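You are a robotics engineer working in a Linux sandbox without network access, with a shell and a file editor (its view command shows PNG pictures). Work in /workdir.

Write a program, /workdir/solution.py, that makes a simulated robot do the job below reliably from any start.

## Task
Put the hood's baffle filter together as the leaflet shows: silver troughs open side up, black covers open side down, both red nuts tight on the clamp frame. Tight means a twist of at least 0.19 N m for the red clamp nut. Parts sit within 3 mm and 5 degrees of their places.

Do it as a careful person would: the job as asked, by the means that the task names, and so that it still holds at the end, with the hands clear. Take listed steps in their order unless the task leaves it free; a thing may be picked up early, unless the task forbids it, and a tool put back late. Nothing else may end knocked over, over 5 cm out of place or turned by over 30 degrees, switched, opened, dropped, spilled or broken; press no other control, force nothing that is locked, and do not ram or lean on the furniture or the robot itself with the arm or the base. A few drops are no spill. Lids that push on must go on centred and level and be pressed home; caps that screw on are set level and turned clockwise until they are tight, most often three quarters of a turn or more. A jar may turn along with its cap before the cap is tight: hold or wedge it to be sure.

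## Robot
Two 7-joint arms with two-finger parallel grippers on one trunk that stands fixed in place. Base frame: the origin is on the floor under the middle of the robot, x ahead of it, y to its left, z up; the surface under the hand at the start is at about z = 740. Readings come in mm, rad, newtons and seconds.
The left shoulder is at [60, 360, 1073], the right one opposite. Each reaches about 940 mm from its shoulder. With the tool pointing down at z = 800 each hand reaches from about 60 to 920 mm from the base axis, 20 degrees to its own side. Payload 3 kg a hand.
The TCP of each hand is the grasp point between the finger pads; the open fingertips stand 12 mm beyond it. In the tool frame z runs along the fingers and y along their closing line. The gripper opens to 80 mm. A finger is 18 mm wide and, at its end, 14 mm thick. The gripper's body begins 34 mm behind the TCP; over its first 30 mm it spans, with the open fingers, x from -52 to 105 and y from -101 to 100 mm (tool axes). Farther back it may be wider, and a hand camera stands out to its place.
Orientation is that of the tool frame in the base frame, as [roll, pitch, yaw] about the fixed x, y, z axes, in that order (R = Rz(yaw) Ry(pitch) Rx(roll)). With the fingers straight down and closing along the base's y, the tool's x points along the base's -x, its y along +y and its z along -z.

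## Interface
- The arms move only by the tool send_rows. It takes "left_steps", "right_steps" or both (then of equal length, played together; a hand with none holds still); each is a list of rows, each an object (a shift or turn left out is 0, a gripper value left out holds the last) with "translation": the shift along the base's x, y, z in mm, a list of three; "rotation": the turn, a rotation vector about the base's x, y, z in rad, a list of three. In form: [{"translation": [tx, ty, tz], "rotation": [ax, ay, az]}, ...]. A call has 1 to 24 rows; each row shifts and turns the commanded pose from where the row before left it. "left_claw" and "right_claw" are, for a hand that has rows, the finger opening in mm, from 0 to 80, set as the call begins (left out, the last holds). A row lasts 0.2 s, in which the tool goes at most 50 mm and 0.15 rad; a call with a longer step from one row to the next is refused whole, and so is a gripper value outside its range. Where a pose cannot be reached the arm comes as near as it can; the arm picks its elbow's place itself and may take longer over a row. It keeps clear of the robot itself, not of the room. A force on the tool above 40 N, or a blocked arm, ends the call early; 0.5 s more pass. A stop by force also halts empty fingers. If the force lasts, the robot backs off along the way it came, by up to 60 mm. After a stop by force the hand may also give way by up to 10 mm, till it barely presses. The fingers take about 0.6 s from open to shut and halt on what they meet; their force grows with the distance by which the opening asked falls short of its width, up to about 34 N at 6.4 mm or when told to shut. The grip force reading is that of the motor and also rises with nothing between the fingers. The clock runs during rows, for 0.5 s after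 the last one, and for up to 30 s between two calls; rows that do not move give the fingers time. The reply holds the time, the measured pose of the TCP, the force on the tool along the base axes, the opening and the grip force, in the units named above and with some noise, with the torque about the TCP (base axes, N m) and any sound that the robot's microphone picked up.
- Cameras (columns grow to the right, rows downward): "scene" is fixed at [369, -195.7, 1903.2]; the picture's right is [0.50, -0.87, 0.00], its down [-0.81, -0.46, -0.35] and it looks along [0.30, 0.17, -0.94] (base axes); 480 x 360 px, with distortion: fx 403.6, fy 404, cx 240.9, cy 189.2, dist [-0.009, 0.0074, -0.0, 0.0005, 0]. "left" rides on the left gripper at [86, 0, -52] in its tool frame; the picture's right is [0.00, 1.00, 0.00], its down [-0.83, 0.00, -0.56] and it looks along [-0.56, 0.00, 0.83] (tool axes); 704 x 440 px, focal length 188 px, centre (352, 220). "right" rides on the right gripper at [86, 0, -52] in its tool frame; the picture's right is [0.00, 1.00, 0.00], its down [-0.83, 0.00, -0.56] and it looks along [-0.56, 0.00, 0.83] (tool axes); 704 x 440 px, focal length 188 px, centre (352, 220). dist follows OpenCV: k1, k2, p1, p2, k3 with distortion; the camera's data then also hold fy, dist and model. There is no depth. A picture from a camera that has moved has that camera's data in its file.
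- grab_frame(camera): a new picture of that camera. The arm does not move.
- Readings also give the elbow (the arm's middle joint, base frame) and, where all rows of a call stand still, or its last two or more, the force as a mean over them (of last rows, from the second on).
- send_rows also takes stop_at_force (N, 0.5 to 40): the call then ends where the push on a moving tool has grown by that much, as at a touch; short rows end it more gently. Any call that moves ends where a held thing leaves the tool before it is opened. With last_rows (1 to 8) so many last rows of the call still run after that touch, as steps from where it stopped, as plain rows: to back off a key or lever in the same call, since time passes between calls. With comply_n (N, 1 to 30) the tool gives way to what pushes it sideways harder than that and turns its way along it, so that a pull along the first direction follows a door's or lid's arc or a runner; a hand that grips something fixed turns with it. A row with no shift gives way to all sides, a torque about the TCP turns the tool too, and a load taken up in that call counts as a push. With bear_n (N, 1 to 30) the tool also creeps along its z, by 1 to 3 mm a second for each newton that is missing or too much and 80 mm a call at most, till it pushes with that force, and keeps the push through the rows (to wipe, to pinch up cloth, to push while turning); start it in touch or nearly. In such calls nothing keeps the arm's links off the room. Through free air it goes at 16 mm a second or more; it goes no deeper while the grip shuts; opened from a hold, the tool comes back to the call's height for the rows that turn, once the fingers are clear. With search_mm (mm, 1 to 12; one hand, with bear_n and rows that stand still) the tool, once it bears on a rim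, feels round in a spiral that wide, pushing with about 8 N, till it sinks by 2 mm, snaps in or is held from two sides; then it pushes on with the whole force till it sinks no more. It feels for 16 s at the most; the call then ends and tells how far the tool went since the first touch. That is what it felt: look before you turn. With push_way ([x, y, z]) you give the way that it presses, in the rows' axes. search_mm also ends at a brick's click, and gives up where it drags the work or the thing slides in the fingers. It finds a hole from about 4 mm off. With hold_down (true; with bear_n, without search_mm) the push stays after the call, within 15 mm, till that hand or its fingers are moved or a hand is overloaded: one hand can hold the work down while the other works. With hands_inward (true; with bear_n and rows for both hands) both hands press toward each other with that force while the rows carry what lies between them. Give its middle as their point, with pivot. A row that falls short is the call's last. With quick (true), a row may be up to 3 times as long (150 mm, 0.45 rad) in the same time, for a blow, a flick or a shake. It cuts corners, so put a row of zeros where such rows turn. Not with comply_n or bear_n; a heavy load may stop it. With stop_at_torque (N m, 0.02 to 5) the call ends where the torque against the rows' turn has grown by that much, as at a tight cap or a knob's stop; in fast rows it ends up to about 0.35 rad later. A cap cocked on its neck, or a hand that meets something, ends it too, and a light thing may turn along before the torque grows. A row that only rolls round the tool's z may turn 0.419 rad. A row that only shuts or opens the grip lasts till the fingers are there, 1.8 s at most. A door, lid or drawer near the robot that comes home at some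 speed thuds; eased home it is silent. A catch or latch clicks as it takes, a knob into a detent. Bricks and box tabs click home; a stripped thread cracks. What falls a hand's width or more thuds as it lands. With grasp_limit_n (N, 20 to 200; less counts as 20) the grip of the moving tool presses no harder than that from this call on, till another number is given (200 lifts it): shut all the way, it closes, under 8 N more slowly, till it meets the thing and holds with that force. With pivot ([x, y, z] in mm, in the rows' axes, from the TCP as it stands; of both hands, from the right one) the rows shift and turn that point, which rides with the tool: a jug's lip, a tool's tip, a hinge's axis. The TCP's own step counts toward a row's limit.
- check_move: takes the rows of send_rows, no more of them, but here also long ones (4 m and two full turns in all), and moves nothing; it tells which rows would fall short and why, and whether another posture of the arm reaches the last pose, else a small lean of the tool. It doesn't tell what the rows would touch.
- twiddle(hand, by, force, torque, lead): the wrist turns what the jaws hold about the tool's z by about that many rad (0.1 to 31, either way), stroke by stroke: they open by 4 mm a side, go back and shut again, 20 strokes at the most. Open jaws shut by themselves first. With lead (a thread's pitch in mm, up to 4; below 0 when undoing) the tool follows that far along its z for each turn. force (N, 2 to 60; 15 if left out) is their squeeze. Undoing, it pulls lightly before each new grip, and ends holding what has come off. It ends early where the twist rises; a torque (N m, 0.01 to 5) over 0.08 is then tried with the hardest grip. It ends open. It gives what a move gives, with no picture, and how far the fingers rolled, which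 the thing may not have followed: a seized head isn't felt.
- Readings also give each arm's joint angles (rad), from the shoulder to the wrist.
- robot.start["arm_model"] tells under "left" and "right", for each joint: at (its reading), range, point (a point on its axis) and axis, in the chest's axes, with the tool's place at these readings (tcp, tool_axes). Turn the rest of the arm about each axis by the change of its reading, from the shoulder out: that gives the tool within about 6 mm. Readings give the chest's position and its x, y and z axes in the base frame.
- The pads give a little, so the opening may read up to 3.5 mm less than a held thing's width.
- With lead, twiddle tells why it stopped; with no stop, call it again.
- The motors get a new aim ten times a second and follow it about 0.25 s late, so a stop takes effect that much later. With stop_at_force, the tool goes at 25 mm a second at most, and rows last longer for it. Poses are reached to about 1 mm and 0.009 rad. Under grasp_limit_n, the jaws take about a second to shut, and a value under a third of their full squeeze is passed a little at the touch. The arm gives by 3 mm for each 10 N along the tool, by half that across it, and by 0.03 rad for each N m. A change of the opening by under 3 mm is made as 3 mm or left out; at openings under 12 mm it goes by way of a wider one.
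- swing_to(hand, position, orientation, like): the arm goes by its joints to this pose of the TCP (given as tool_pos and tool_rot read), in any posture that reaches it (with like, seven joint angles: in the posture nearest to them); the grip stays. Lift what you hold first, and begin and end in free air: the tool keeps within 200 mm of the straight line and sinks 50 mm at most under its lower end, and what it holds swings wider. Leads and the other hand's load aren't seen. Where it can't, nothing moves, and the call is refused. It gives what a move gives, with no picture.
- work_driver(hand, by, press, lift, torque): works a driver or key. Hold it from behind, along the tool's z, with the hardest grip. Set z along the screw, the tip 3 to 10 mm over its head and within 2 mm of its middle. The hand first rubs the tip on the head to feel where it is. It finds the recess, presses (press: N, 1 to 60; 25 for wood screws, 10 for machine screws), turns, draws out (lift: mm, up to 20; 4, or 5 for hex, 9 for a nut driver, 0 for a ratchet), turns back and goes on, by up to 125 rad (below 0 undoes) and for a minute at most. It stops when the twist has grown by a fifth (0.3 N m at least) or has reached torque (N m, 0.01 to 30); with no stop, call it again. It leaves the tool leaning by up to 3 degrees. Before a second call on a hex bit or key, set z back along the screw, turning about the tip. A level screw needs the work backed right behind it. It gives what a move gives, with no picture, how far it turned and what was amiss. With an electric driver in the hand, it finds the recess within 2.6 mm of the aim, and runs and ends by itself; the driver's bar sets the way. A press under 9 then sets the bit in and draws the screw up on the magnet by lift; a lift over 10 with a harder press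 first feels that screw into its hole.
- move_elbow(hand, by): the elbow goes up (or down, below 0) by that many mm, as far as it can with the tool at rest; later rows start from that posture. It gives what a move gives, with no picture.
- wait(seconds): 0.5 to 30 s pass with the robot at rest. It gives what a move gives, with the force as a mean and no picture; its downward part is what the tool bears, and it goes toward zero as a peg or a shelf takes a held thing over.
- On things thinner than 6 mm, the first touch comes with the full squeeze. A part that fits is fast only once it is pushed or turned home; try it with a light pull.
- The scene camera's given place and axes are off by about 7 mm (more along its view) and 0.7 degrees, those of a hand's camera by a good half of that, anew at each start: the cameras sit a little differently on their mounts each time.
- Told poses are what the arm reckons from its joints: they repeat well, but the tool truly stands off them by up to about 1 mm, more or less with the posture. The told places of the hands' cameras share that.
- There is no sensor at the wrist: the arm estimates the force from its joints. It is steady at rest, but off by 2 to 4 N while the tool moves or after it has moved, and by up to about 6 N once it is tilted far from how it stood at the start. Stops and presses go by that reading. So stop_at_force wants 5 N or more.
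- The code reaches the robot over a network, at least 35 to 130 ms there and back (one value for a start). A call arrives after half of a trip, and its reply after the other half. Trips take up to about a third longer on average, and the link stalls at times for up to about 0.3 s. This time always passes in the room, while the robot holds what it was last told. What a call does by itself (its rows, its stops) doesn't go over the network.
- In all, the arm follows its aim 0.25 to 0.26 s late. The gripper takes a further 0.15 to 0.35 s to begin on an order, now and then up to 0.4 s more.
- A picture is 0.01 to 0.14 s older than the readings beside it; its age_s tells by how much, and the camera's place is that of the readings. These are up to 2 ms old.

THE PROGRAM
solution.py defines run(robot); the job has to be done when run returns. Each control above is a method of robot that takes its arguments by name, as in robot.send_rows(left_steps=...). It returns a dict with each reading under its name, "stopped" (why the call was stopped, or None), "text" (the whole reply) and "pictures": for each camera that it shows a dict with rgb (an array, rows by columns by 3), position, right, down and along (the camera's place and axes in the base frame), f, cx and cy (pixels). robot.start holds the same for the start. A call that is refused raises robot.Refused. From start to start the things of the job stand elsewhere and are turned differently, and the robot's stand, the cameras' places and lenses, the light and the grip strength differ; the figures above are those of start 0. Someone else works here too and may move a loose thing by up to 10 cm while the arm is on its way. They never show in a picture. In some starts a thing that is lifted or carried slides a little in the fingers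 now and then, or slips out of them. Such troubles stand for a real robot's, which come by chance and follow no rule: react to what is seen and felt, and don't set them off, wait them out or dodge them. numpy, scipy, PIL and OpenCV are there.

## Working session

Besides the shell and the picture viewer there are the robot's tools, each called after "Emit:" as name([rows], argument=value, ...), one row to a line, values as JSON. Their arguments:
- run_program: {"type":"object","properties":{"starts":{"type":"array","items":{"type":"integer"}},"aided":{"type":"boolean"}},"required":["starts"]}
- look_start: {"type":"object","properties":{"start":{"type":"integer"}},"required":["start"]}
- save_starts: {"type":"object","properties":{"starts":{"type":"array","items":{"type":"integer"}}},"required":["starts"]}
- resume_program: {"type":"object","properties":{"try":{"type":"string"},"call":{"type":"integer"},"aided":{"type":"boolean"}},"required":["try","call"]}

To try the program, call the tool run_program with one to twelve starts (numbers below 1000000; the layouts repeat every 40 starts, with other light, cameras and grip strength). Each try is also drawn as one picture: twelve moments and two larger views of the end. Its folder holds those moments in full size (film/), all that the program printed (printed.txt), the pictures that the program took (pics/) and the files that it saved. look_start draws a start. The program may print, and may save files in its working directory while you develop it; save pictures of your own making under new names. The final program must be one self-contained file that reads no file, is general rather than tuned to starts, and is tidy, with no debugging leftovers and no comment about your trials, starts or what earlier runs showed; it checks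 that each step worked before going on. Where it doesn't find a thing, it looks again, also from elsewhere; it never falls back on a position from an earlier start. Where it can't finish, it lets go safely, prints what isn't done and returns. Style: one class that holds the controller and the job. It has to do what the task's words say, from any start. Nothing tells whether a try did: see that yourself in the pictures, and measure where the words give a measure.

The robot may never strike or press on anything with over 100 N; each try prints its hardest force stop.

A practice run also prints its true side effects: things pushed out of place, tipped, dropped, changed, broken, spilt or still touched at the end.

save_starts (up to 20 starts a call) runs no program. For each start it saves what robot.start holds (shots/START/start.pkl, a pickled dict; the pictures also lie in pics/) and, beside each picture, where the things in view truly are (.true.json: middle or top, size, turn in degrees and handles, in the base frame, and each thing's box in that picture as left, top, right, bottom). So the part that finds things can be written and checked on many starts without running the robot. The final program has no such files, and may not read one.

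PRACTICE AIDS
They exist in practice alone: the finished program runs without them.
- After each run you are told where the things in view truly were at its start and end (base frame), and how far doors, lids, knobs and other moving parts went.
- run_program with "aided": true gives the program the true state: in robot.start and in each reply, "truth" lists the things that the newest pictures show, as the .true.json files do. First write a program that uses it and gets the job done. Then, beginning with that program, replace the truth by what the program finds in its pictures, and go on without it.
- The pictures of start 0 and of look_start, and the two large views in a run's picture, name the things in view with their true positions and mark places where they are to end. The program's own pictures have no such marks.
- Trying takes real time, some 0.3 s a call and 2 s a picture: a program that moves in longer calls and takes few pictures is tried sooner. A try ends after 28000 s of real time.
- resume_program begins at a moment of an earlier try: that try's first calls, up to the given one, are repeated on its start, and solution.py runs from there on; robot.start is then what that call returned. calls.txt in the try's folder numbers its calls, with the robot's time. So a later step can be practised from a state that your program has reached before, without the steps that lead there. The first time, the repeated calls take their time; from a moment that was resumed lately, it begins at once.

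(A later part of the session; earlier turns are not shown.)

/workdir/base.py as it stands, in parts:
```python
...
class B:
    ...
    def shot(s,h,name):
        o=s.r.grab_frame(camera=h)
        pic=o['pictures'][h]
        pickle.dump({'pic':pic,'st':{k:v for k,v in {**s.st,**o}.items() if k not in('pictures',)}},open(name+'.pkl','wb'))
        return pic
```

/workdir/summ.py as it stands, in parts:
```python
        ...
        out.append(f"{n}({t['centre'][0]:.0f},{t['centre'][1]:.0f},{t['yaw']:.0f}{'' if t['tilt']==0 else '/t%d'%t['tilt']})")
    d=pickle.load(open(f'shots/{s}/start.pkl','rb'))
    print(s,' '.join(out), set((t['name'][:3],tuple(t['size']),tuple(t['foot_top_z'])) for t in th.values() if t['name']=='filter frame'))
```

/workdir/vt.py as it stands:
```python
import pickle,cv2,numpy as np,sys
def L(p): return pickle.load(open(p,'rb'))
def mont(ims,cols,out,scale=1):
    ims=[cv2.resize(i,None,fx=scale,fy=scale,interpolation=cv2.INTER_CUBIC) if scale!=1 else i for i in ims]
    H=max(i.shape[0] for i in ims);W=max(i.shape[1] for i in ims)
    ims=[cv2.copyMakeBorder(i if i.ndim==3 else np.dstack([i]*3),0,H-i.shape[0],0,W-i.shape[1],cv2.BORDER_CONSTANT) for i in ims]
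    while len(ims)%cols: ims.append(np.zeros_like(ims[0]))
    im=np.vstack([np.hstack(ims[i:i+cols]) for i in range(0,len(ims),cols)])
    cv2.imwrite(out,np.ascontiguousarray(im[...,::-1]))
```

View /workdir/runs/005_start0/film.png

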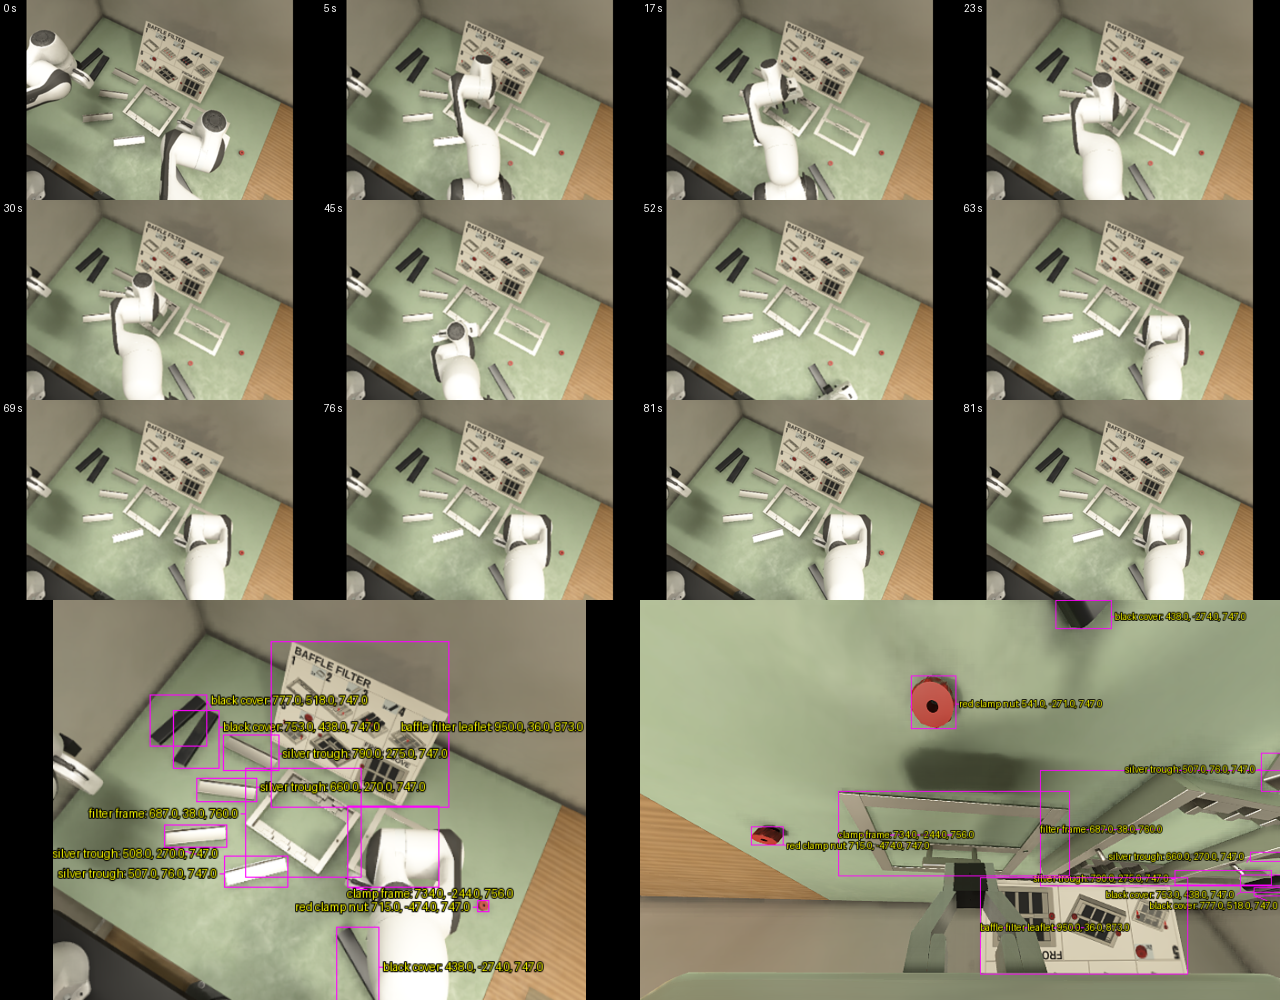

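```bash
cd /workdir; python3 -c "
from vt import *
P=lambda n:L(f'runs/005_start0/{n}.pkl')['pic']['rgb'][::-1,::-1]
mont([P(n)[30:440,100:604] for n in ('t1','t2','t3','t4','c2','c3')],3,'v/a.png',1.3)
mont([P(n)[30:440] for n in ('f4','f8','f9','f11')],2,'v/b.png',1.4)
"
```

```text
(no output)
```

View /workdir/v/a.png

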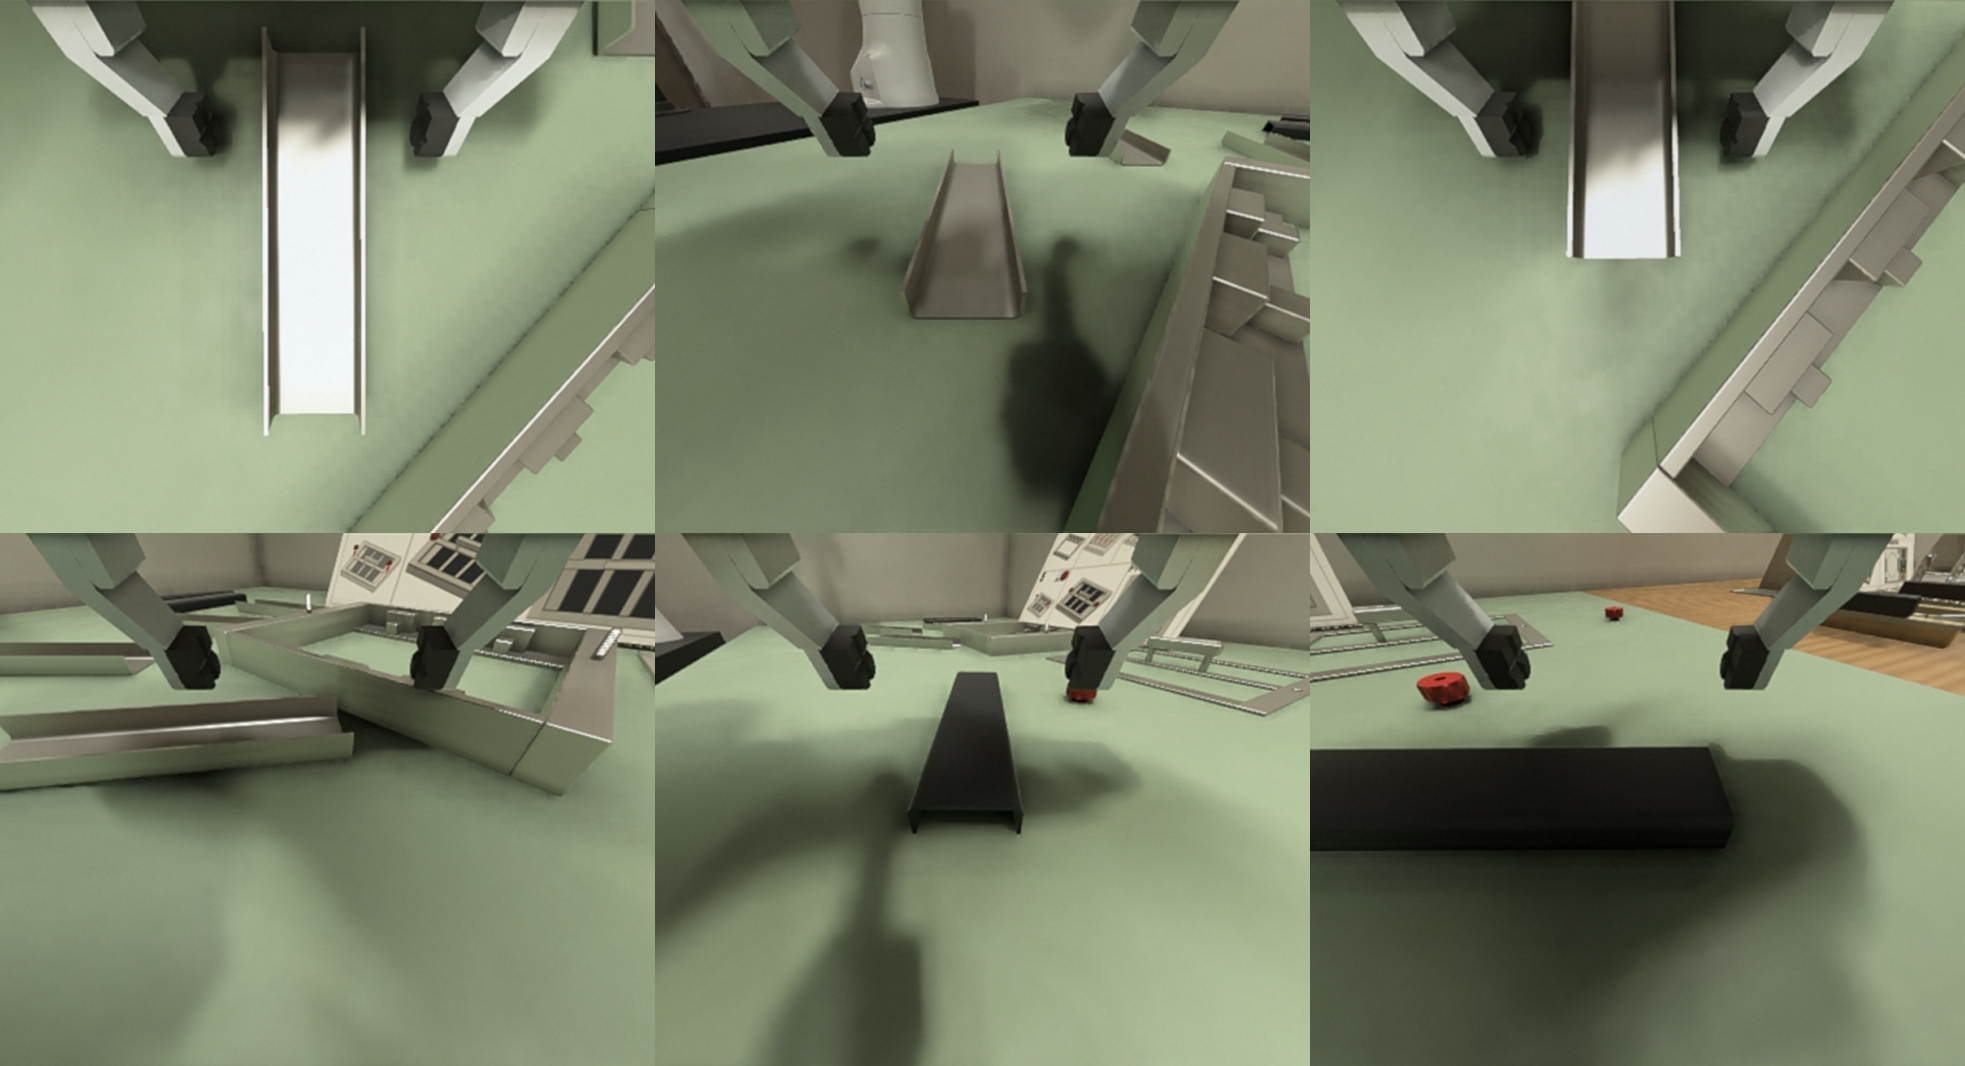

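View /workdir/v/b.png

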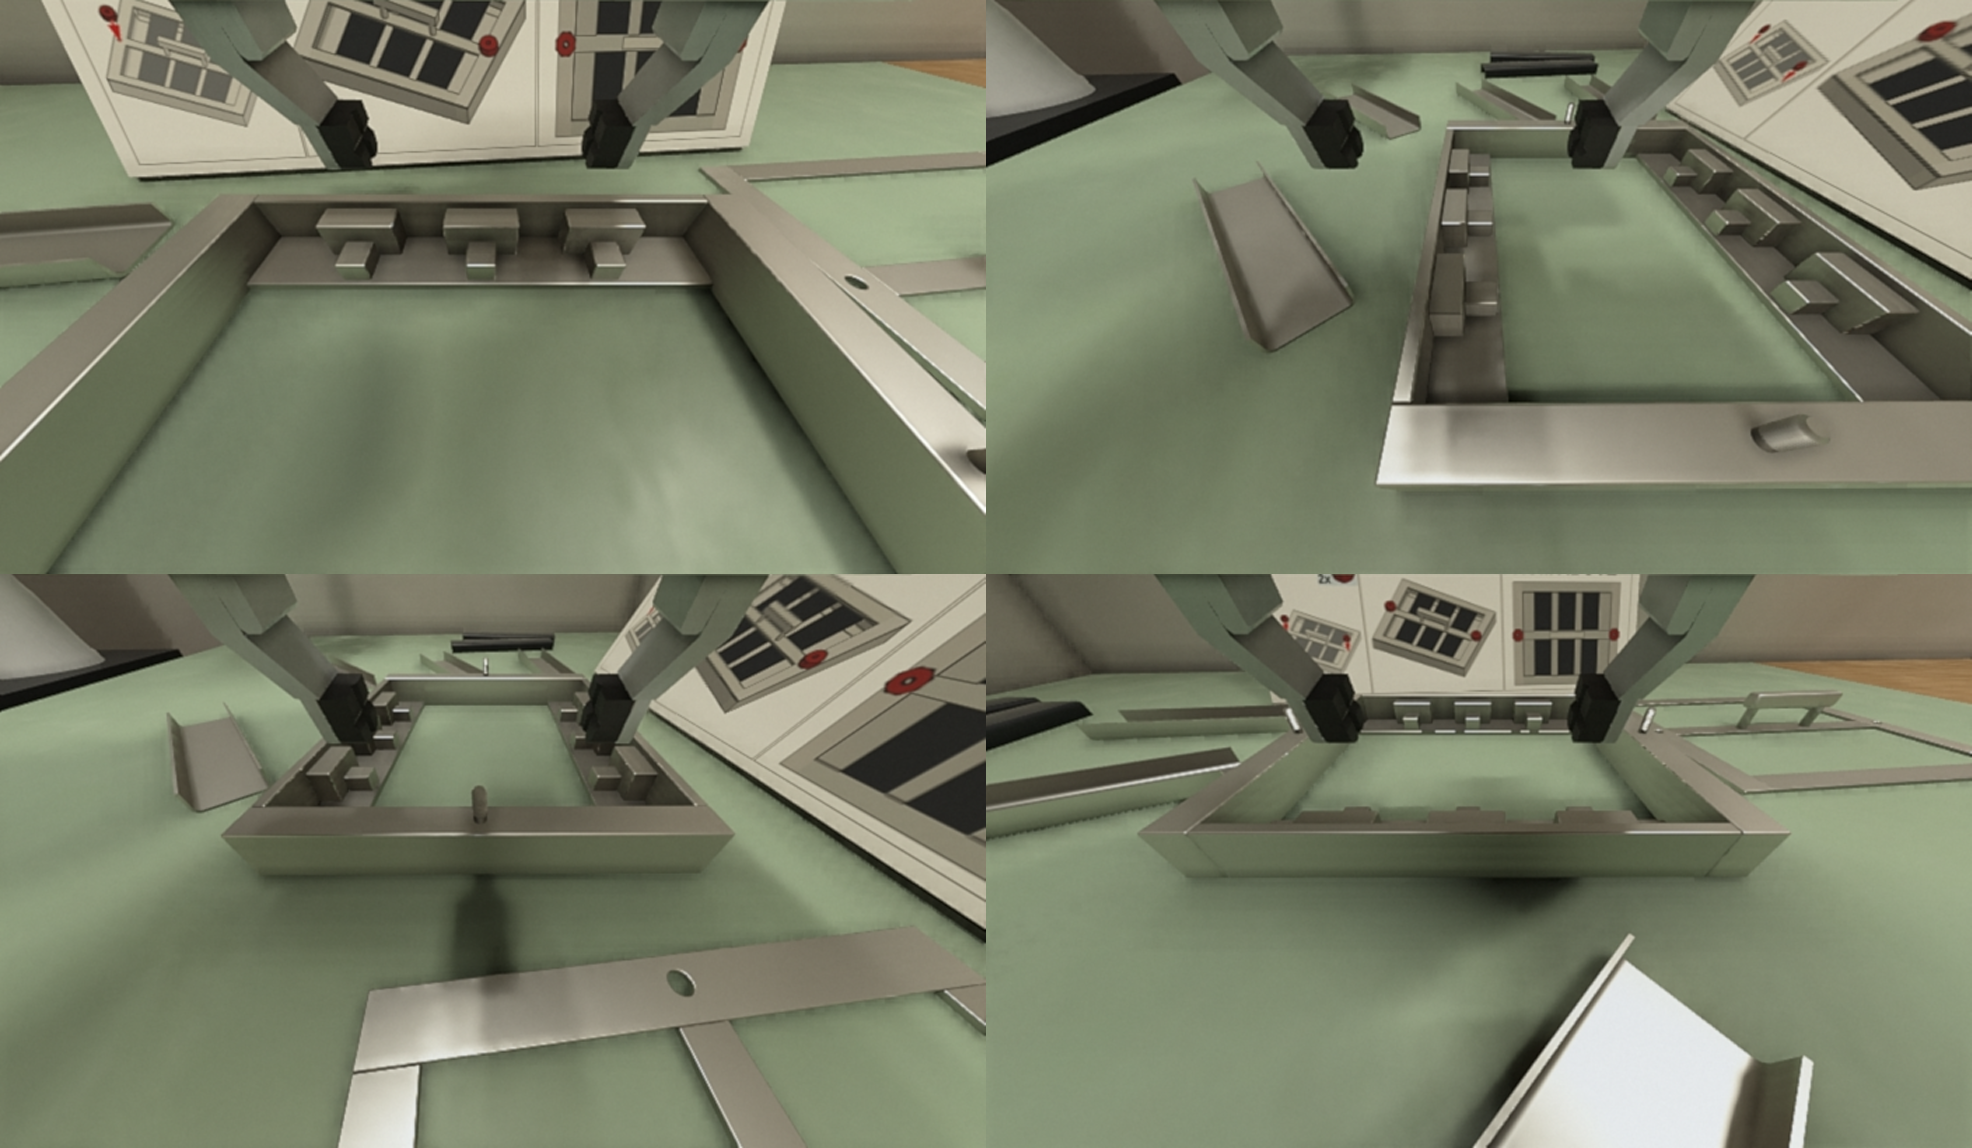

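```bash
cd /workdir; cat > meas.py <<'E'
import numpy as np, cv2, itertools
from vt import *
from scipy.spatial.transform import Rotation as Rot
from scipy.optimize import least_squares
def Rz(a): return Rot.from_euler('z',a).as_matrix()
def view(p):
    q=L(p)['pic']; R=np.array([q['right'],q['down'],q['along']]).T
    u,s,vt=np.linalg.svd(R); R=u@vt
    return dict(rgb=q['rgb'],R=R,p=np.array(q['position']),name=p,im=cv2.GaussianBlur(np.sqrt(q['rgb'].astype(np.float32)/255),(0,0),0.6))
def cam(v,c):
    return v['p']+v['R']@c[:3], v['R']@Rot.from_rotvec(c[3:6]/200).as_matrix()
def proj(v,c,P,pp=(0,0,0)):
    p,R=cam(v,c); q=(P-p)@R
    return q[:,:2]/np.maximum(q[:,2:],1)*(187.5+pp[2])+np.array([352+pp[0],220+pp[1]])
def samples(boxes,step=3):
    out=[]
    for b,(lo,hi) in enumerate(boxes):
        for ax in range(3):
            n=int((hi[ax]-lo[ax])/step)
            if n<2: continue
            o=[a for a in range(3) if a!=ax]
            for s0,s1 in itertools.product((0,1),(0,1)):
                for t in (np.arange(n)+.5)/n:
                    f=np.zeros(3); f[ax]=t; f[o[0]]=s0; f[o[1]]=s1
                    out.append((b,ax,*f))
    a=np.array(out); return a[:,0].astype(int),a[:,1].astype(int),a[:,2:]
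def hidden(boxes,P,c):
    d=c-P; d=d/np.linalg.norm(d,axis=1,keepdims=True); d[np.abs(d)<1e-9]=1e-9
    t0=(boxes[None,:,0]+.05-P[:,None])/d[:,None]; t1=(boxes[None,:,1]-.05-P[:,None])/d[:,None]
    a=np.minimum(t0,t1).max(2); b=np.maximum(t0,t1).min(2)
    return ((a<b)&(b>0.1)).any(1)
def inside(boxes,P): return ((P[:,None]>boxes[None,:,0])&(P[:,None]<boxes[None,:,1])).all(2).any(1)
def real_edges(boxes,b,ax,f):
    P=boxes[b,0]+f*(boxes[b,1]-boxes[b,0]); cnt=np.zeros(len(P),int)
    for s0,s1 in itertools.product((-.1,.1),(-.1,.1)):
        Q=P.copy(); Q[np.arange(len(P)),(ax+1)%3]+=s0; Q[np.arange(len(P)),(ax+2)%3]+=s1
        cnt+=inside(boxes,Q)
    return cnt!=2
FM=np.zeros((440,704),np.uint8)
cv2.fillPoly(FM,[np.array([(244,285),(292,285),(292,340),(200,440),(140,440),(140,405)]),np.array([(428,285),(482,285),(590,405),(590,440),(500,440),(428,340)])],1); FM[405:]=1
def fit(views,model,dims,pose,free,c=None,iters=(8,6,4,3,2,2,1.5,1.5),ppfree=False,pervw=0.4,verbose=True):
    names=list(free); nd=len(names); nv=len(views)
    x=np.r_[[dims[n] for n in names],pose,np.zeros(6) if c is None else c,0,0,0,np.zeros(6*nv)]; x0=x.copy()
    sig=np.r_[np.full(nd,5),3,3,.5,3,np.full(3,3),np.full(3,2),np.full(3,1 if ppfree else 1e-3),np.full(6*nv,pervw)]
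    def un(x):
        d={**dims,**dict(zip(names,x[:nd]))}; B=np.array(model(d),float)
        return B,np.array([x[nd],x[nd+1],x[nd+2]]),Rz(x[nd+3]/100),[x[nd+4:nd+10]+x[nd+13+6*i:nd+19+6*i] for i in range(nv)],x[nd+10:nd+13]
    for rng in iters:
        B,t,R,cs,pp=un(x); b,ax,f=samples(B); k=real_edges(B,b,ax,f); b,ax,f=b[k],ax[k],f[k]
        P=B[b,0]+f*(B[b,1]-B[b,0]); obs=[]
        for v,cc in zip(views,cs):
            vis=~hidden(B,P,R.T@(cam(v,cc)[0]-t))
            u=proj(v,cc,P@R.T+t,pp); tg=proj(v,cc,(P+np.eye(3)[ax])@R.T+t,pp)-u; tg/=np.linalg.norm(tg,axis=1,keepdims=True)+1e-9
            n=np.c_[-tg[:,1],tg[:,0]]
            vis&=(u[:,0]>10)&(u[:,0]<694)&(u[:,1]>10)&(u[:,1]<430); vis[vis]&=FM[u[vis,1].astype(int),u[vis,0].astype(int)]==0
            i=np.where(vis)[0]; v['u']=u[i]
            s=np.arange(-rng-1,rng+1.01,.25)
            pr=0
            for a in(-1,0,1):
                q=(u[i,None]+a*tg[i,None]+s[None,:,None]*n[i,None]).astype(np.float32)
                pr=pr+cv2.remap(v['im'],q[...,0],q[...,1],cv2.INTER_CUBIC)/3
            g=pr[:,4:]-pr[:,:-4]; ch=g-g.mean(2,keepdims=True); g=np.sqrt((g**2).sum(2)+9*(ch**2).sum(2)); s=s[2:-2]
            j=(g*np.exp(-.5*(s/rng)**2)).argmax(1); ok=(j>1)&(j<len(s)-2); j=np.clip(j,1,len(s)-2); r=np.arange(len(j))
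            for _ in range(3): j=np.clip(j+(g[r,j+1]>g[r,j])-1*(g[r,j-1]>g[r,j]),1,len(s)-2)
            off=s[j]+.25*np.clip(.5*(g[r,j-1]-g[r,j+1])/(g[r,j-1]-2*g[r,j]+g[r,j+1]-1e-9),-1,1); ok&=g[r,j]>0.03
            obs.append((i[ok],(u[i]+off[:,None]*n[i])[ok],n[i][ok]))
        def res(x):
            B,t,R,cs,pp=un(x); P=(B[b,0]+f*(B[b,1]-B[b,0]))@R.T+t
            return np.concatenate([((proj(v,cc,P[i],pp)-m)*n).sum(1) for v,cc,(i,m,n) in zip(views,cs,obs)])
        for _ in range(3):
            r=res(x); J=np.array([(res(x+1e-3*e)-r)/1e-3 for e in np.eye(len(x))]).T
            w=1/(1+(r/(rng/4))**2)*.1
            x=x-np.linalg.solve(J.T@(J*w[:,None])+np.diag(1/sig**2),J.T@(w*r)+(x-x0)/sig**2)
    if verbose:
        print('med',np.median(abs(r)).round(3),len(r)); print({n:round(float(v),2) for n,v in zip(names,x)}); print('pose',x[nd:nd+3].round(2),np.degrees(x[nd+3]/100).round(2),'cam',x[nd+4:nd+13].round(2)); print(x[nd+13:].reshape(-1,6).round(2))
    return x[nd+4:nd+10]
def overlay(v,s=2):
    im=cv2.resize(v['rgb'],None,fx=s,fy=s,interpolation=cv2.INTER_CUBIC)
    for a in v['u']: cv2.circle(im,tuple(np.round((a+.5)*s-.5).astype(int)),0 if s<3 else 1,(255,0,0),-1)
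    return im[::-1,::-1]
def frame(d):
    B=[]
    def add(x0,x1,y0,y1,z0,z1): B.append([[min(x0,x1),min(y0,y1),z0],[max(x0,x1),max(y0,y1),z1]])
    for s in(-1,1):
        add(s*d['xi'],s*d['xo'],-d['yo'],d['yo'],0,d['H'])
        add(-d['xi'],d['xi'],s*d['yi'],s*d['yo'],0,d['H2'])
        add(-d['xi'],d['xi'],s*d['yl'],s*d['yi'],0,d['hl'])
        for k in(-1,0,1):
            add(k*d['p']-d['bw'],k*d['p']+d['bw'],s*d['yb'],s*d['yb2'],d['hl'],d['hb'])
            add(k*d['p']-d['dw'],k*d['p']+d['dw'],s*d['yd'],s*d['yb'],d['hl'],d['hd'])
    return B
E
cat > m1.py <<'E'
from meas import *
V=[view(f'runs/004_start0/fr{i}.pkl') for i in(1,2,3,4)]+[view(f'runs/005_start0/f{i}.pkl') for i in(4,8,9,10,11)]
d=dict(xi=101,xo=120,yo=100,yi=94,H=25,H2=25,yl=62,hl=2,p=50,bw=16,yb=82,yb2=94,hb=18,dw=5,yd=66,hd=10)
c=fit(V,frame,d,[686,39,740,np.radians(84)*100],[k for k in d if k not in('xo','yo')],iters=(10,8,6,6,4,3,3,2,2,1.5,1.5),ppfree=True)
mont([overlay(V[i]) [60:] for i in(3,4)],1,'v/a.png')
E
time python3 m1.py
```

```text
med 0.322 8876
{'xi': 102.11, 'yi': 94.14, 'H': 24.62, 'H2': 24.55, 'yl': 64.29, 'hl': 3.1, 'p': 54.17, 'bw': 16.18, 'yb': 81.32, 'yb2': 93.75, 'hb': 21.13, 'dw': 5.55, 'yd': 64.21, 'hd': 8.45}
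pose [685.56  38.72 739.97] 84.16 cam [-4.48 -5.29 -0.04 -0.05 -0.66  0.1  -0.07 -0.76  0.58]
[[-0.01  0.02  0.31 -0.09  0.03 -0.03]
 [ 0.17 -0.01 -0.28 -0.07  0.15  0.09]
 [-0.08 -0.03  0.02  0.03 -0.08 -0.01]
 [-0.15 -0.01 -0.16  0.06 -0.08 -0.11]
 [-0.01  0.05  0.05 -0.01  0.03  0.08]
 [ 0.18  0.06 -0.09  0.03  0.13 -0.07]
 [-0.01 -0.23  0.28  0.18 -0.01 -0.07]
 [-0.07 -0.09 -0.02  0.21 -0.1   0.13]
 [-0.1   0.15 -0.13 -0.32 -0.08 -0.  ]]
real	0m5.105s
user	0m7.146s
sys	0m0.275s
```

View /workdir/v/a.png

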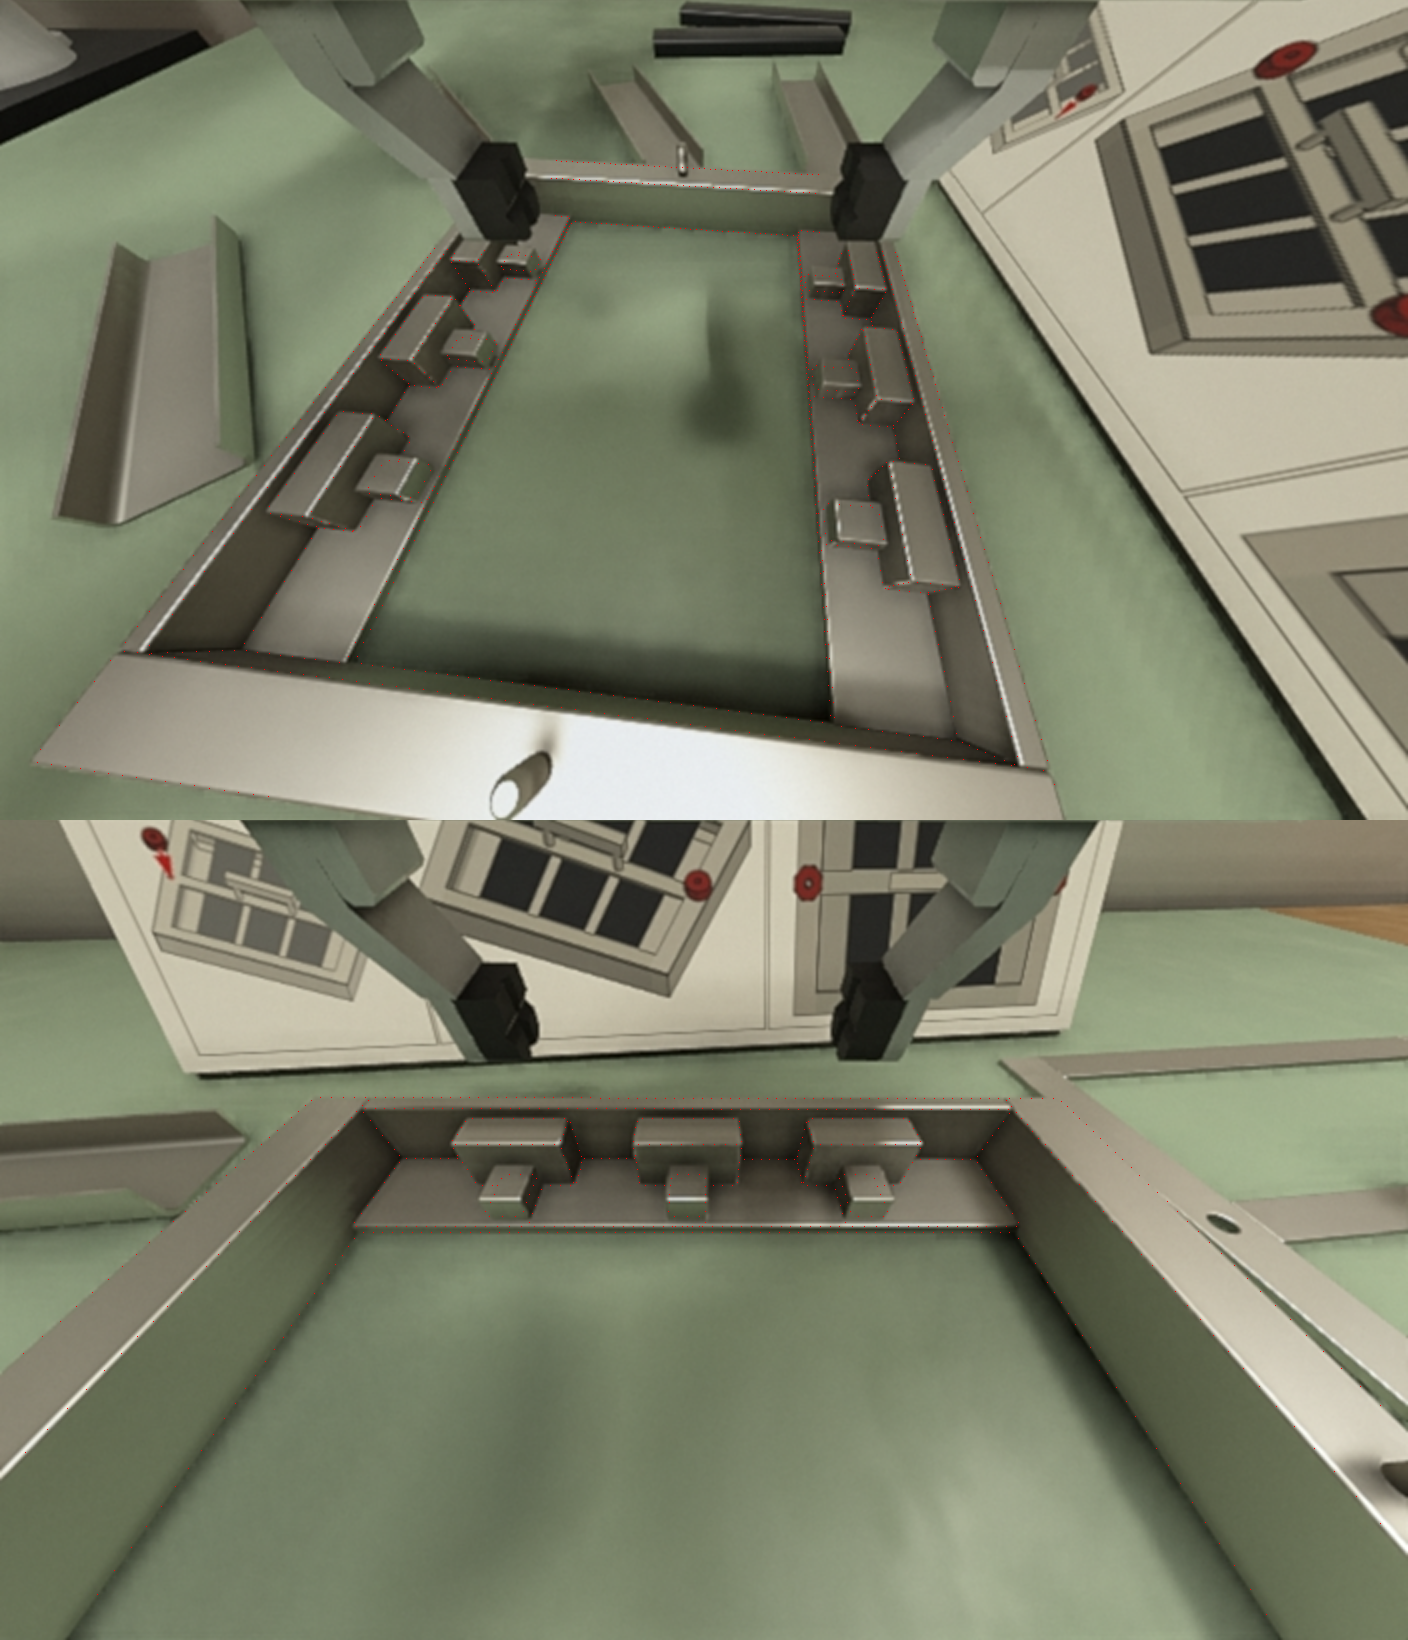

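```bash
cd /workdir; cat > m1.py <<'E'
from meas import *
V=[view(f'runs/004_start0/fr{i}.pkl') for i in(1,2,3,4)]+[view(f'runs/005_start0/f{i}.pkl') for i in(4,8,9,10,11)]
d=dict(xi=102,xo=120,yo=100,yi=94,H=24.5,H2=24.5,yl=64,hl=3,p=54,bw=16.5,yb=81.5,yb2=94,hb=21,dw=5.5,yd=68,hd=12)
c=fit(V,frame,d,[685.6,38.7,740,np.radians(84.16)*100],[k for k in d if k not in('xo','yo')],c=[-4.48,-5.29,0,0,-.66,.1],iters=(3,3,2,2,1.5,1.5,1,1),ppfree=True)
ims=[overlay(V[4],4)[440:800,700:2100]]
def clamp(d):
    B=[]
    def add(x0,x1,y0,y1,z0,z1): B.append([[min(x0,x1),min(y0,y1),z0],[max(x0,x1),max(y0,y1),z1]])
    for s in(-1,1):
        add(s*d['xi'],s*d['xo'],-d['yo'],d['yo'],0,d['t'])
        add(-d['xi'],d['xi'],s*d['yi'],s*d['yo'],0,d['t'])
    add(-d['xi'],d['xi'],-d['b'],d['b'],0,d['t'])
    add(-d['hx'],d['hx'],-d['hy'],d['hy'],d['h0'],d['h1'])
    return B
V=[view(f'runs/004_start0/{i}.pkl') for i in('cl1','cl2','nut1','fr2','fr1')]+[view(f'runs/005_start0/{i}.pkl') for i in('f9',)]
d=dict(xi=102,xo=120,yo=100,yi=80,t=2,b=8,hx=36,hy=5,h0=20,h1=32)
fit(V,clamp,d,[734,-244,740,np.radians(-90)*100],list(d),c=c,iters=(5,4,3,3,2,2,1.5,1.5,1,1))
ims+= [overlay(V[0],4)[600:1250,700:2100]]
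def chan(d,up):
    w,l,h,t=d['w'],d['l'],d['h'],d['t']
    return [[[-w,-l,0],[-w+t,l,h]],[[w-t,-l,0],[w,l,h]],[[-w+t,-l,0 if up else h-t],[w-t,l,t if up else h]]]
V=[view(f'runs/004_start0/{i}.pkl') for i in('tr1',)]+[view(f'runs/005_start0/{i}.pkl') for i in('f11','f8','t1','t2','t3')]
d=dict(w=20,l=80,h=14,t=1.5)
fit(V,lambda d:chan(d,True),d,[485,55,740,np.radians(36)*100],list(d),c=c,iters=(3,2,2,1.5,1.5,1,1))
ims+= [overlay(V[4],4)[600:1150,700:2100]]
cv2.imwrite('v/a.png',np.vstack(ims)[...,::-1])
V=[view(f'runs/004_start0/{i}.pkl') for i in('cov1','nut1')]+[view(f'runs/005_start0/{i}.pkl') for i in('c1','c2','c3')]
d=dict(w=20,l=93,h=14,t=1.5)
fit(V,lambda d:chan(d,False),d,[438,-274,740,np.radians(150)*100],list(d),c=c,iters=(3,2,2,1.5,1.5,1,1))
E
time python3 m1.py
```

```text
med 0.282 9368
{'xi': 102.09, 'yi': 93.98, 'H': 24.63, 'H2': 24.65, 'yl': 64.18, 'hl': 3.2, 'p': 54.19, 'bw': 16.18, 'yb': 81.12, 'yb2': 93.78, 'hb': 21.2, 'dw': 5.99, 'yd': 66.53, 'hd': 12.78}
pose [685.49  38.69 739.91] 84.18 cam [-4.55 -5.36 -0.05 -0.1  -0.56  0.04 -0.02 -0.68  0.67]
[[-0.01  0.02  0.26 -0.09  0.02 -0.02]
 [ 0.18 -0.03 -0.32 -0.01  0.14  0.07]
 [-0.09  0.03  0.04 -0.02 -0.08  0.  ]
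 [-0.09 -0.01 -0.09  0.01 -0.06 -0.07]
 [ 0.01  0.04  0.02 -0.03  0.02  0.07]
 [ 0.13  0.01 -0.07  0.03  0.12 -0.07]
 [ 0.02 -0.22  0.25  0.22  0.01 -0.06]
 [-0.06 -0.06  0.01  0.14 -0.09  0.08]
 [-0.09  0.22 -0.1  -0.26 -0.09  0.  ]]
med 0.188 4395
{'xi': 100.35, 'xo': 119.87, 'yo': 99.84, 'yi': 82.36, 't': 0.23, 'b': 7.81, 'hx': 38.66, 'hy': 5.15, 'h0': 18.55, 'h1': 28.84}
pose [ 733.57 -244.27  740.03] -89.99 cam [-4.2  -6.12  1.97  0.08 -0.46  0.33 -0.   -0.    0.  ]
[[ 0.03 -0.12  0.07  0.09  0.02  0.04]
 [-0.03 -0.04 -0.09  0.05  0.   -0.1 ]
 [-0.03  0.08 -0.03 -0.09 -0.06  0.05]
 [-0.    0.05 -0.06 -0.04 -0.03 -0.06]
 [-0.01 -0.01  0.04  0.03  0.03  0.04]
 [ 0.04  0.02  0.11 -0.04  0.04  0.03]]
med 0.251 1669
{'w': 20.15, 'l': 79.86, 'h': 14.4, 't': 1.81}
pose [485.02  55.46 739.96] 36.09 cam [-4.72 -3.94 -0.02  0.52 -0.55 -0.16 -0.   -0.    0.  ]
[[ 0.02 -0.04  0.02  0.04  0.01  0.01]
 [-0.03  0.04 -0.04 -0.01 -0.01 -0.02]
 [-0.   -0.    0.05  0.02 -0.04 -0.  ]
 [ 0.01 -0.    0.01  0.01  0.01  0.02]
 [-0.03  0.05 -0.06 -0.05  0.02 -0.02]
 [ 0.03 -0.02  0.01  0.02  0.01  0.  ]]
med 0.105 1892
{'w': 19.34, 'l': 94.07, 'h': 13.29, 't': 0.0}
pose [ 437.88 -272.77  739.9 ] 149.65 cam [-3.88 -4.48 -0.77 -0.96 -0.92  0.7  -0.   -0.   -0.  ]
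[[ 0.04 -0.16  0.04  0.12  0.02  0.  ]
 [ 0.01 -0.07  0.03  0.02 -0.07  0.1 ]
 [-0.11 -0.02  0.    0.01 -0.06 -0.07]
 [ 0.04  0.15 -0.11 -0.14  0.08 -0.03]
 [ 0.03  0.11  0.03 -0.05  0.02  0.02]]
real	0m4.672s
user	0m8.350s
sys	0m0.146s
```

View /workdir/v/a.png

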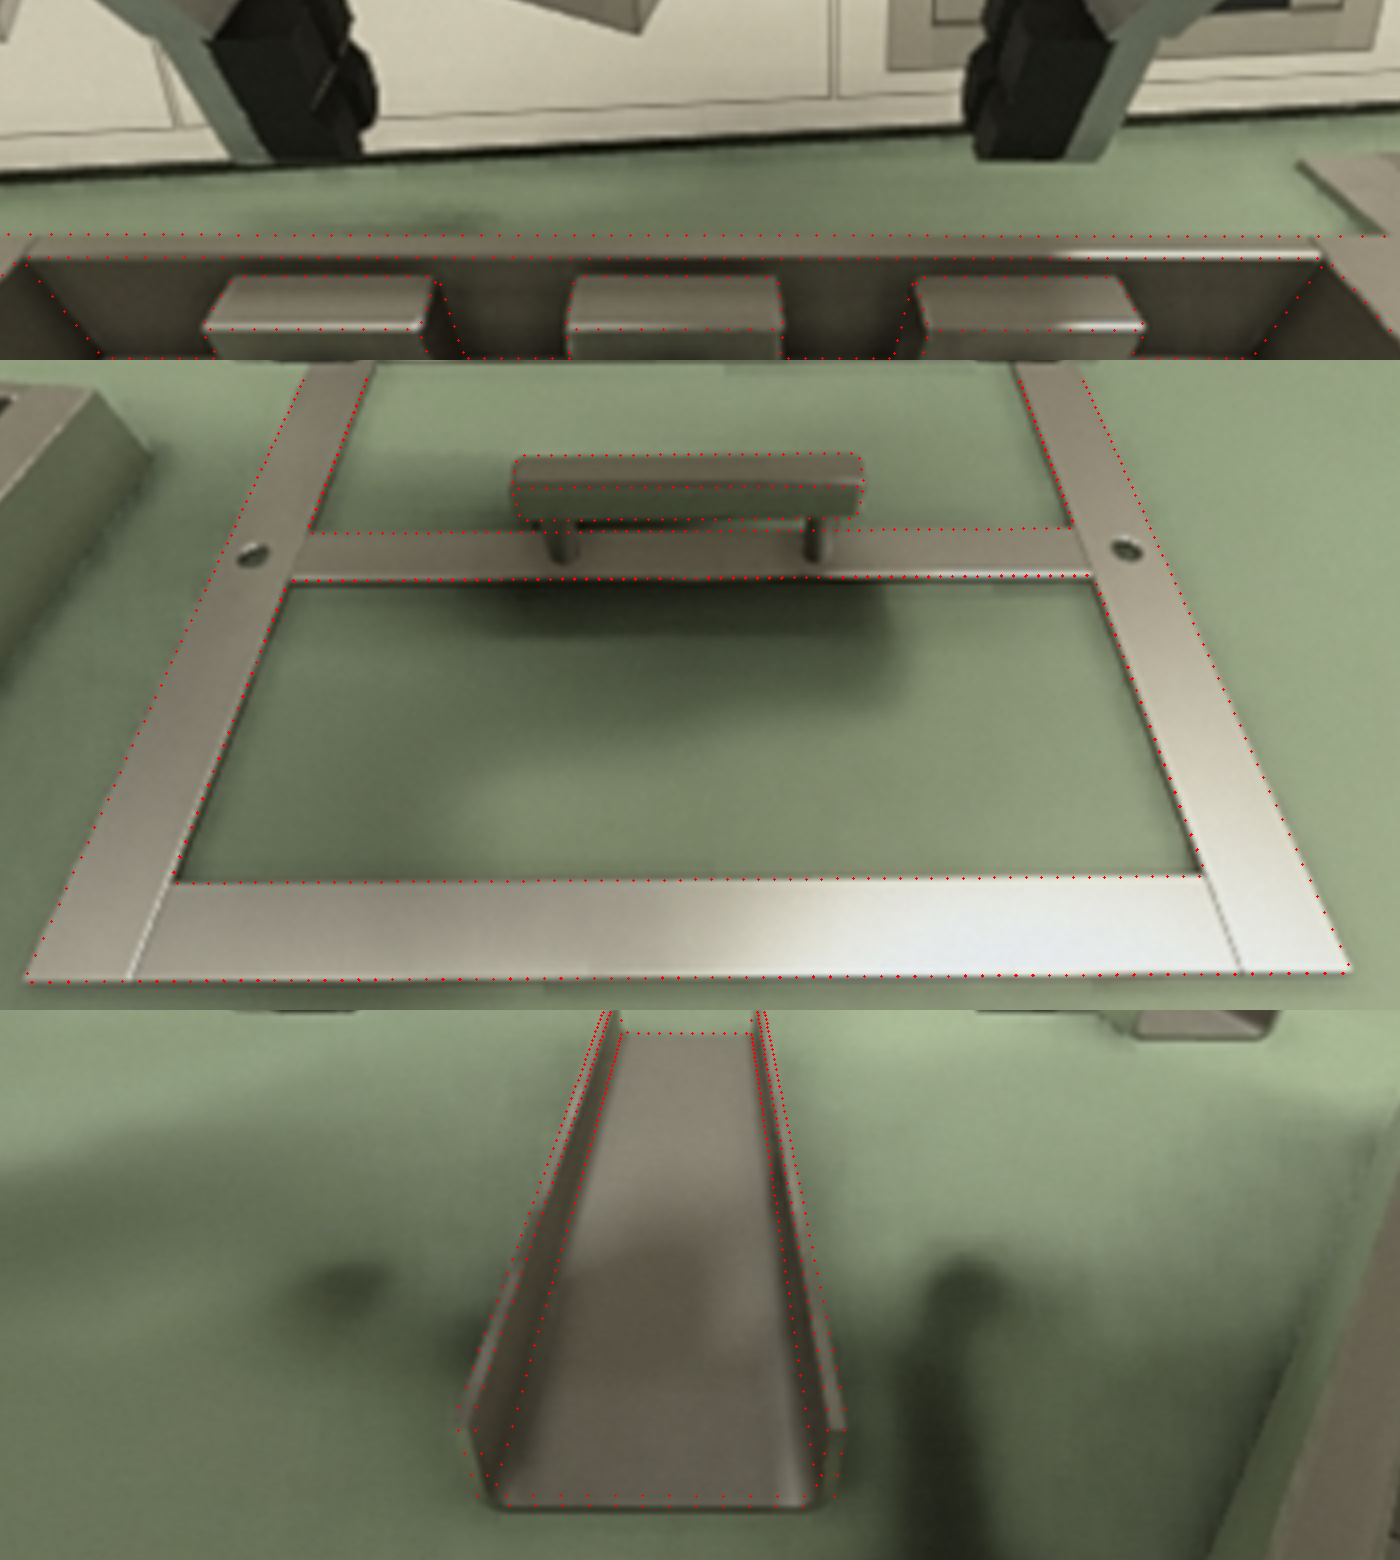

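```bash
cd /workdir; grep -ho '{"name": "baffle[^}]*}' shots/*/pics/*.true.json | sort -u | cut -c1-200; cat > ortho.py <<'E'
import pickle,cv2,numpy as np,json
from vt import *
def ortho(p,z=740,res=4,x0=200,x1=1300,y0=-800,y1=900):
    X,Y=np.meshgrid(np.arange(x1,x0,-res),np.arange(y1,y0,-res),indexing='ij')
    P=np.dstack([X,Y,np.full(X.shape,z)])-p['position']
    d=P@p['along']; u=(P@p['right'])/d*p['f']+p['cx']; v=(P@p['down'])/d*p['f']+p['cy']
    u[d<1]=-9
    return cv2.remap(p['rgb'],u.astype(np.float32),v.astype(np.float32),cv2.INTER_LINEAR),Y
if __name__=='__main__':
    ims=[]
    for s in (3,4,5,15,19,23,26,31,33,35,38,39):
        d=L(f'shots/{s}/start.pkl')['pictures']
        a,Y=ortho(d['left']);b,_=ortho(d['right'])
        m=(Y>(d['left']['position'][1]+d['right']['position'][1])/2)[...,None]
        im=np.where(m,a,b); cv2.putText(im,str(s),(5,20),0,.7,(255,255,0),2); ims.append(im)
    mont(ims,4,'v/a.png',1.1)
E
python3 ortho.py
```

```text
{"name": "baffle filter leaflet", "centre": [1006.0, -82.0, 873.0], "size": [420.0, 193.0, 265.0], "yaw": -90.0, "tilt": 0, "foot_top_z": [740.0, 1005.0], "box": [152, 280, 320, 359]}
{"name": "baffle filter leaflet", "centre": [1006.0, -82.0, 873.0], "size": [420.0, 193.0, 265.0], "yaw": -90.0, "tilt": 0, "foot_top_z": [740.0, 1005.0], "box": [171, 7, 342, 128]}
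{"name": "baffle filter leaflet", "centre": [1006.0, -82.0, 873.0], "size": [420.0, 193.0, 265.0], "yaw": -90.0, "tilt": 0, "foot_top_z": [740.0, 1005.0], "box": [343, 275, 581, 427]}
{"name": "baffle filter leaflet", "centre": [948.0, -19.0, 873.0], "size": [420.0, 193.0, 265.0], "yaw": -90.0, "tilt": 0, "foot_top_z": [740.0, 1005.0], "box": [136, 288, 333, 372]}
{"name": "baffle filter leaflet", "centre": [948.0, -19.0, 873.0], "size": [420.0, 193.0, 265.0], "yaw": -90.0, "tilt": 0, "foot_top_z": [740.0, 1005.0], "box": [269, 104, 368, 226]}
{"name": "baffle filter leaflet", "centre": [948.0, -19.0, 873.0], "size": [420.0, 193.0, 265.0], "yaw": -90.0, "tilt": 0, "foot_top_z": [740.0, 1005.0], "box": [298, 250, 543, 393]}
{"name": "baffle filter leaflet", "centre": [953.0, -48.0, 873.0], "size": [420.0, 193.0, 265.0], "yaw": -90.0, "tilt": 0, "foot_top_z": [740.0, 1005.0], "box": [295, 50, 418, 222]}
{"name": "baffle filter leaflet", "centre": [953.0, -48.0, 873.0], "size": [420.0, 193.0, 265.0], "yaw": -90.0, "tilt": 0, "foot_top_z": [740.0, 1005.0], "box": [336, 255, 555, 376]}
{"name": "baffle filter leaflet", "centre": [953.0, -48.0, 873.0], "size": [420.0, 193.0, 265.0], "yaw": -90.0, "tilt": 0, "foot_top_z": [740.0, 1005.0], "box": [68, 259, 301, 385]}
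{"name": "baffle filter leaflet", "centre": [953.0, 140.0, 873.0], "size": [420.0, 193.0, 265.0], "yaw": -90.0, "tilt": 0, "foot_top_z": [740.0, 1005.0], "box": [220, 301, 363, 370]}
{"name": "baffle filter leaflet", "centre": [953.0, 140.0, 873.0], "size": [420.0, 193.0, 265.0], "yaw": -90.0, "tilt": 0, "foot_top_z": [740.0, 1005.0], "box": [228, 54, 338, 199]}
{"name": "baffle filter leaflet", "centre": [953.0, 140.0, 873.0], "size": [420.0, 193.0, 265.0], "yaw": -90.0, "tilt": 0, "foot_top_z": [740.0, 1005.0], "box": [325, 252, 528, 371]}
{"name": "baffle filter leaflet", "centre": [957.0, -85.0, 873.0], "size": [420.0, 193.0, 265.0], "yaw": -91.0, "tilt": 0, "foot_top_z": [740.0, 1005.0], "box": [101, 266, 314, 383]}
{"name": "baffle filter leaflet", "centre": [957.0, -85.0, 873.0], "size": [420.0, 193.0, 265.0], "yaw": -91.0, "tilt": 0, "foot_top_z": [740.0, 1005.0], "box": [216, 17, 402, 162]}
{"name": "baffle filter leaflet", "centre": [957.0, -85.0, 873.0], "size": [420.0, 193.0, 265.0], "yaw": -91.0, "tilt": 0, "foot_top_z": [740.0, 1005.0], "box": [318, 238, 522, 383]}
{"name": "baffle filter leaflet", "centre": [964.0, -16.0, 873.0], "size": [420.0, 193.0, 265.0], "yaw": -91.0, "tilt": 0, "foot_top_z": [740.0, 1005.0], "box": [124, -1, 271, 117]}
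{"name": "baffle filter leaflet", "centre": [964.0, -16.0, 873.0], "size": [420.0, 193.0, 265.0], "yaw": -91.0, "tilt": 0, "foot_top_z": [740.0, 1005.0], "box": [157, 286, 339, 413]}
{"name": "baffle filter leaflet", "centre": [964.0, -16.0, 873.0], "size": [420.0, 193.0, 265.0], "yaw": -91.0, "tilt": 0, "foot_top_z": [740.0, 1005.0], "box": [328, 266, 532, 399]}
```

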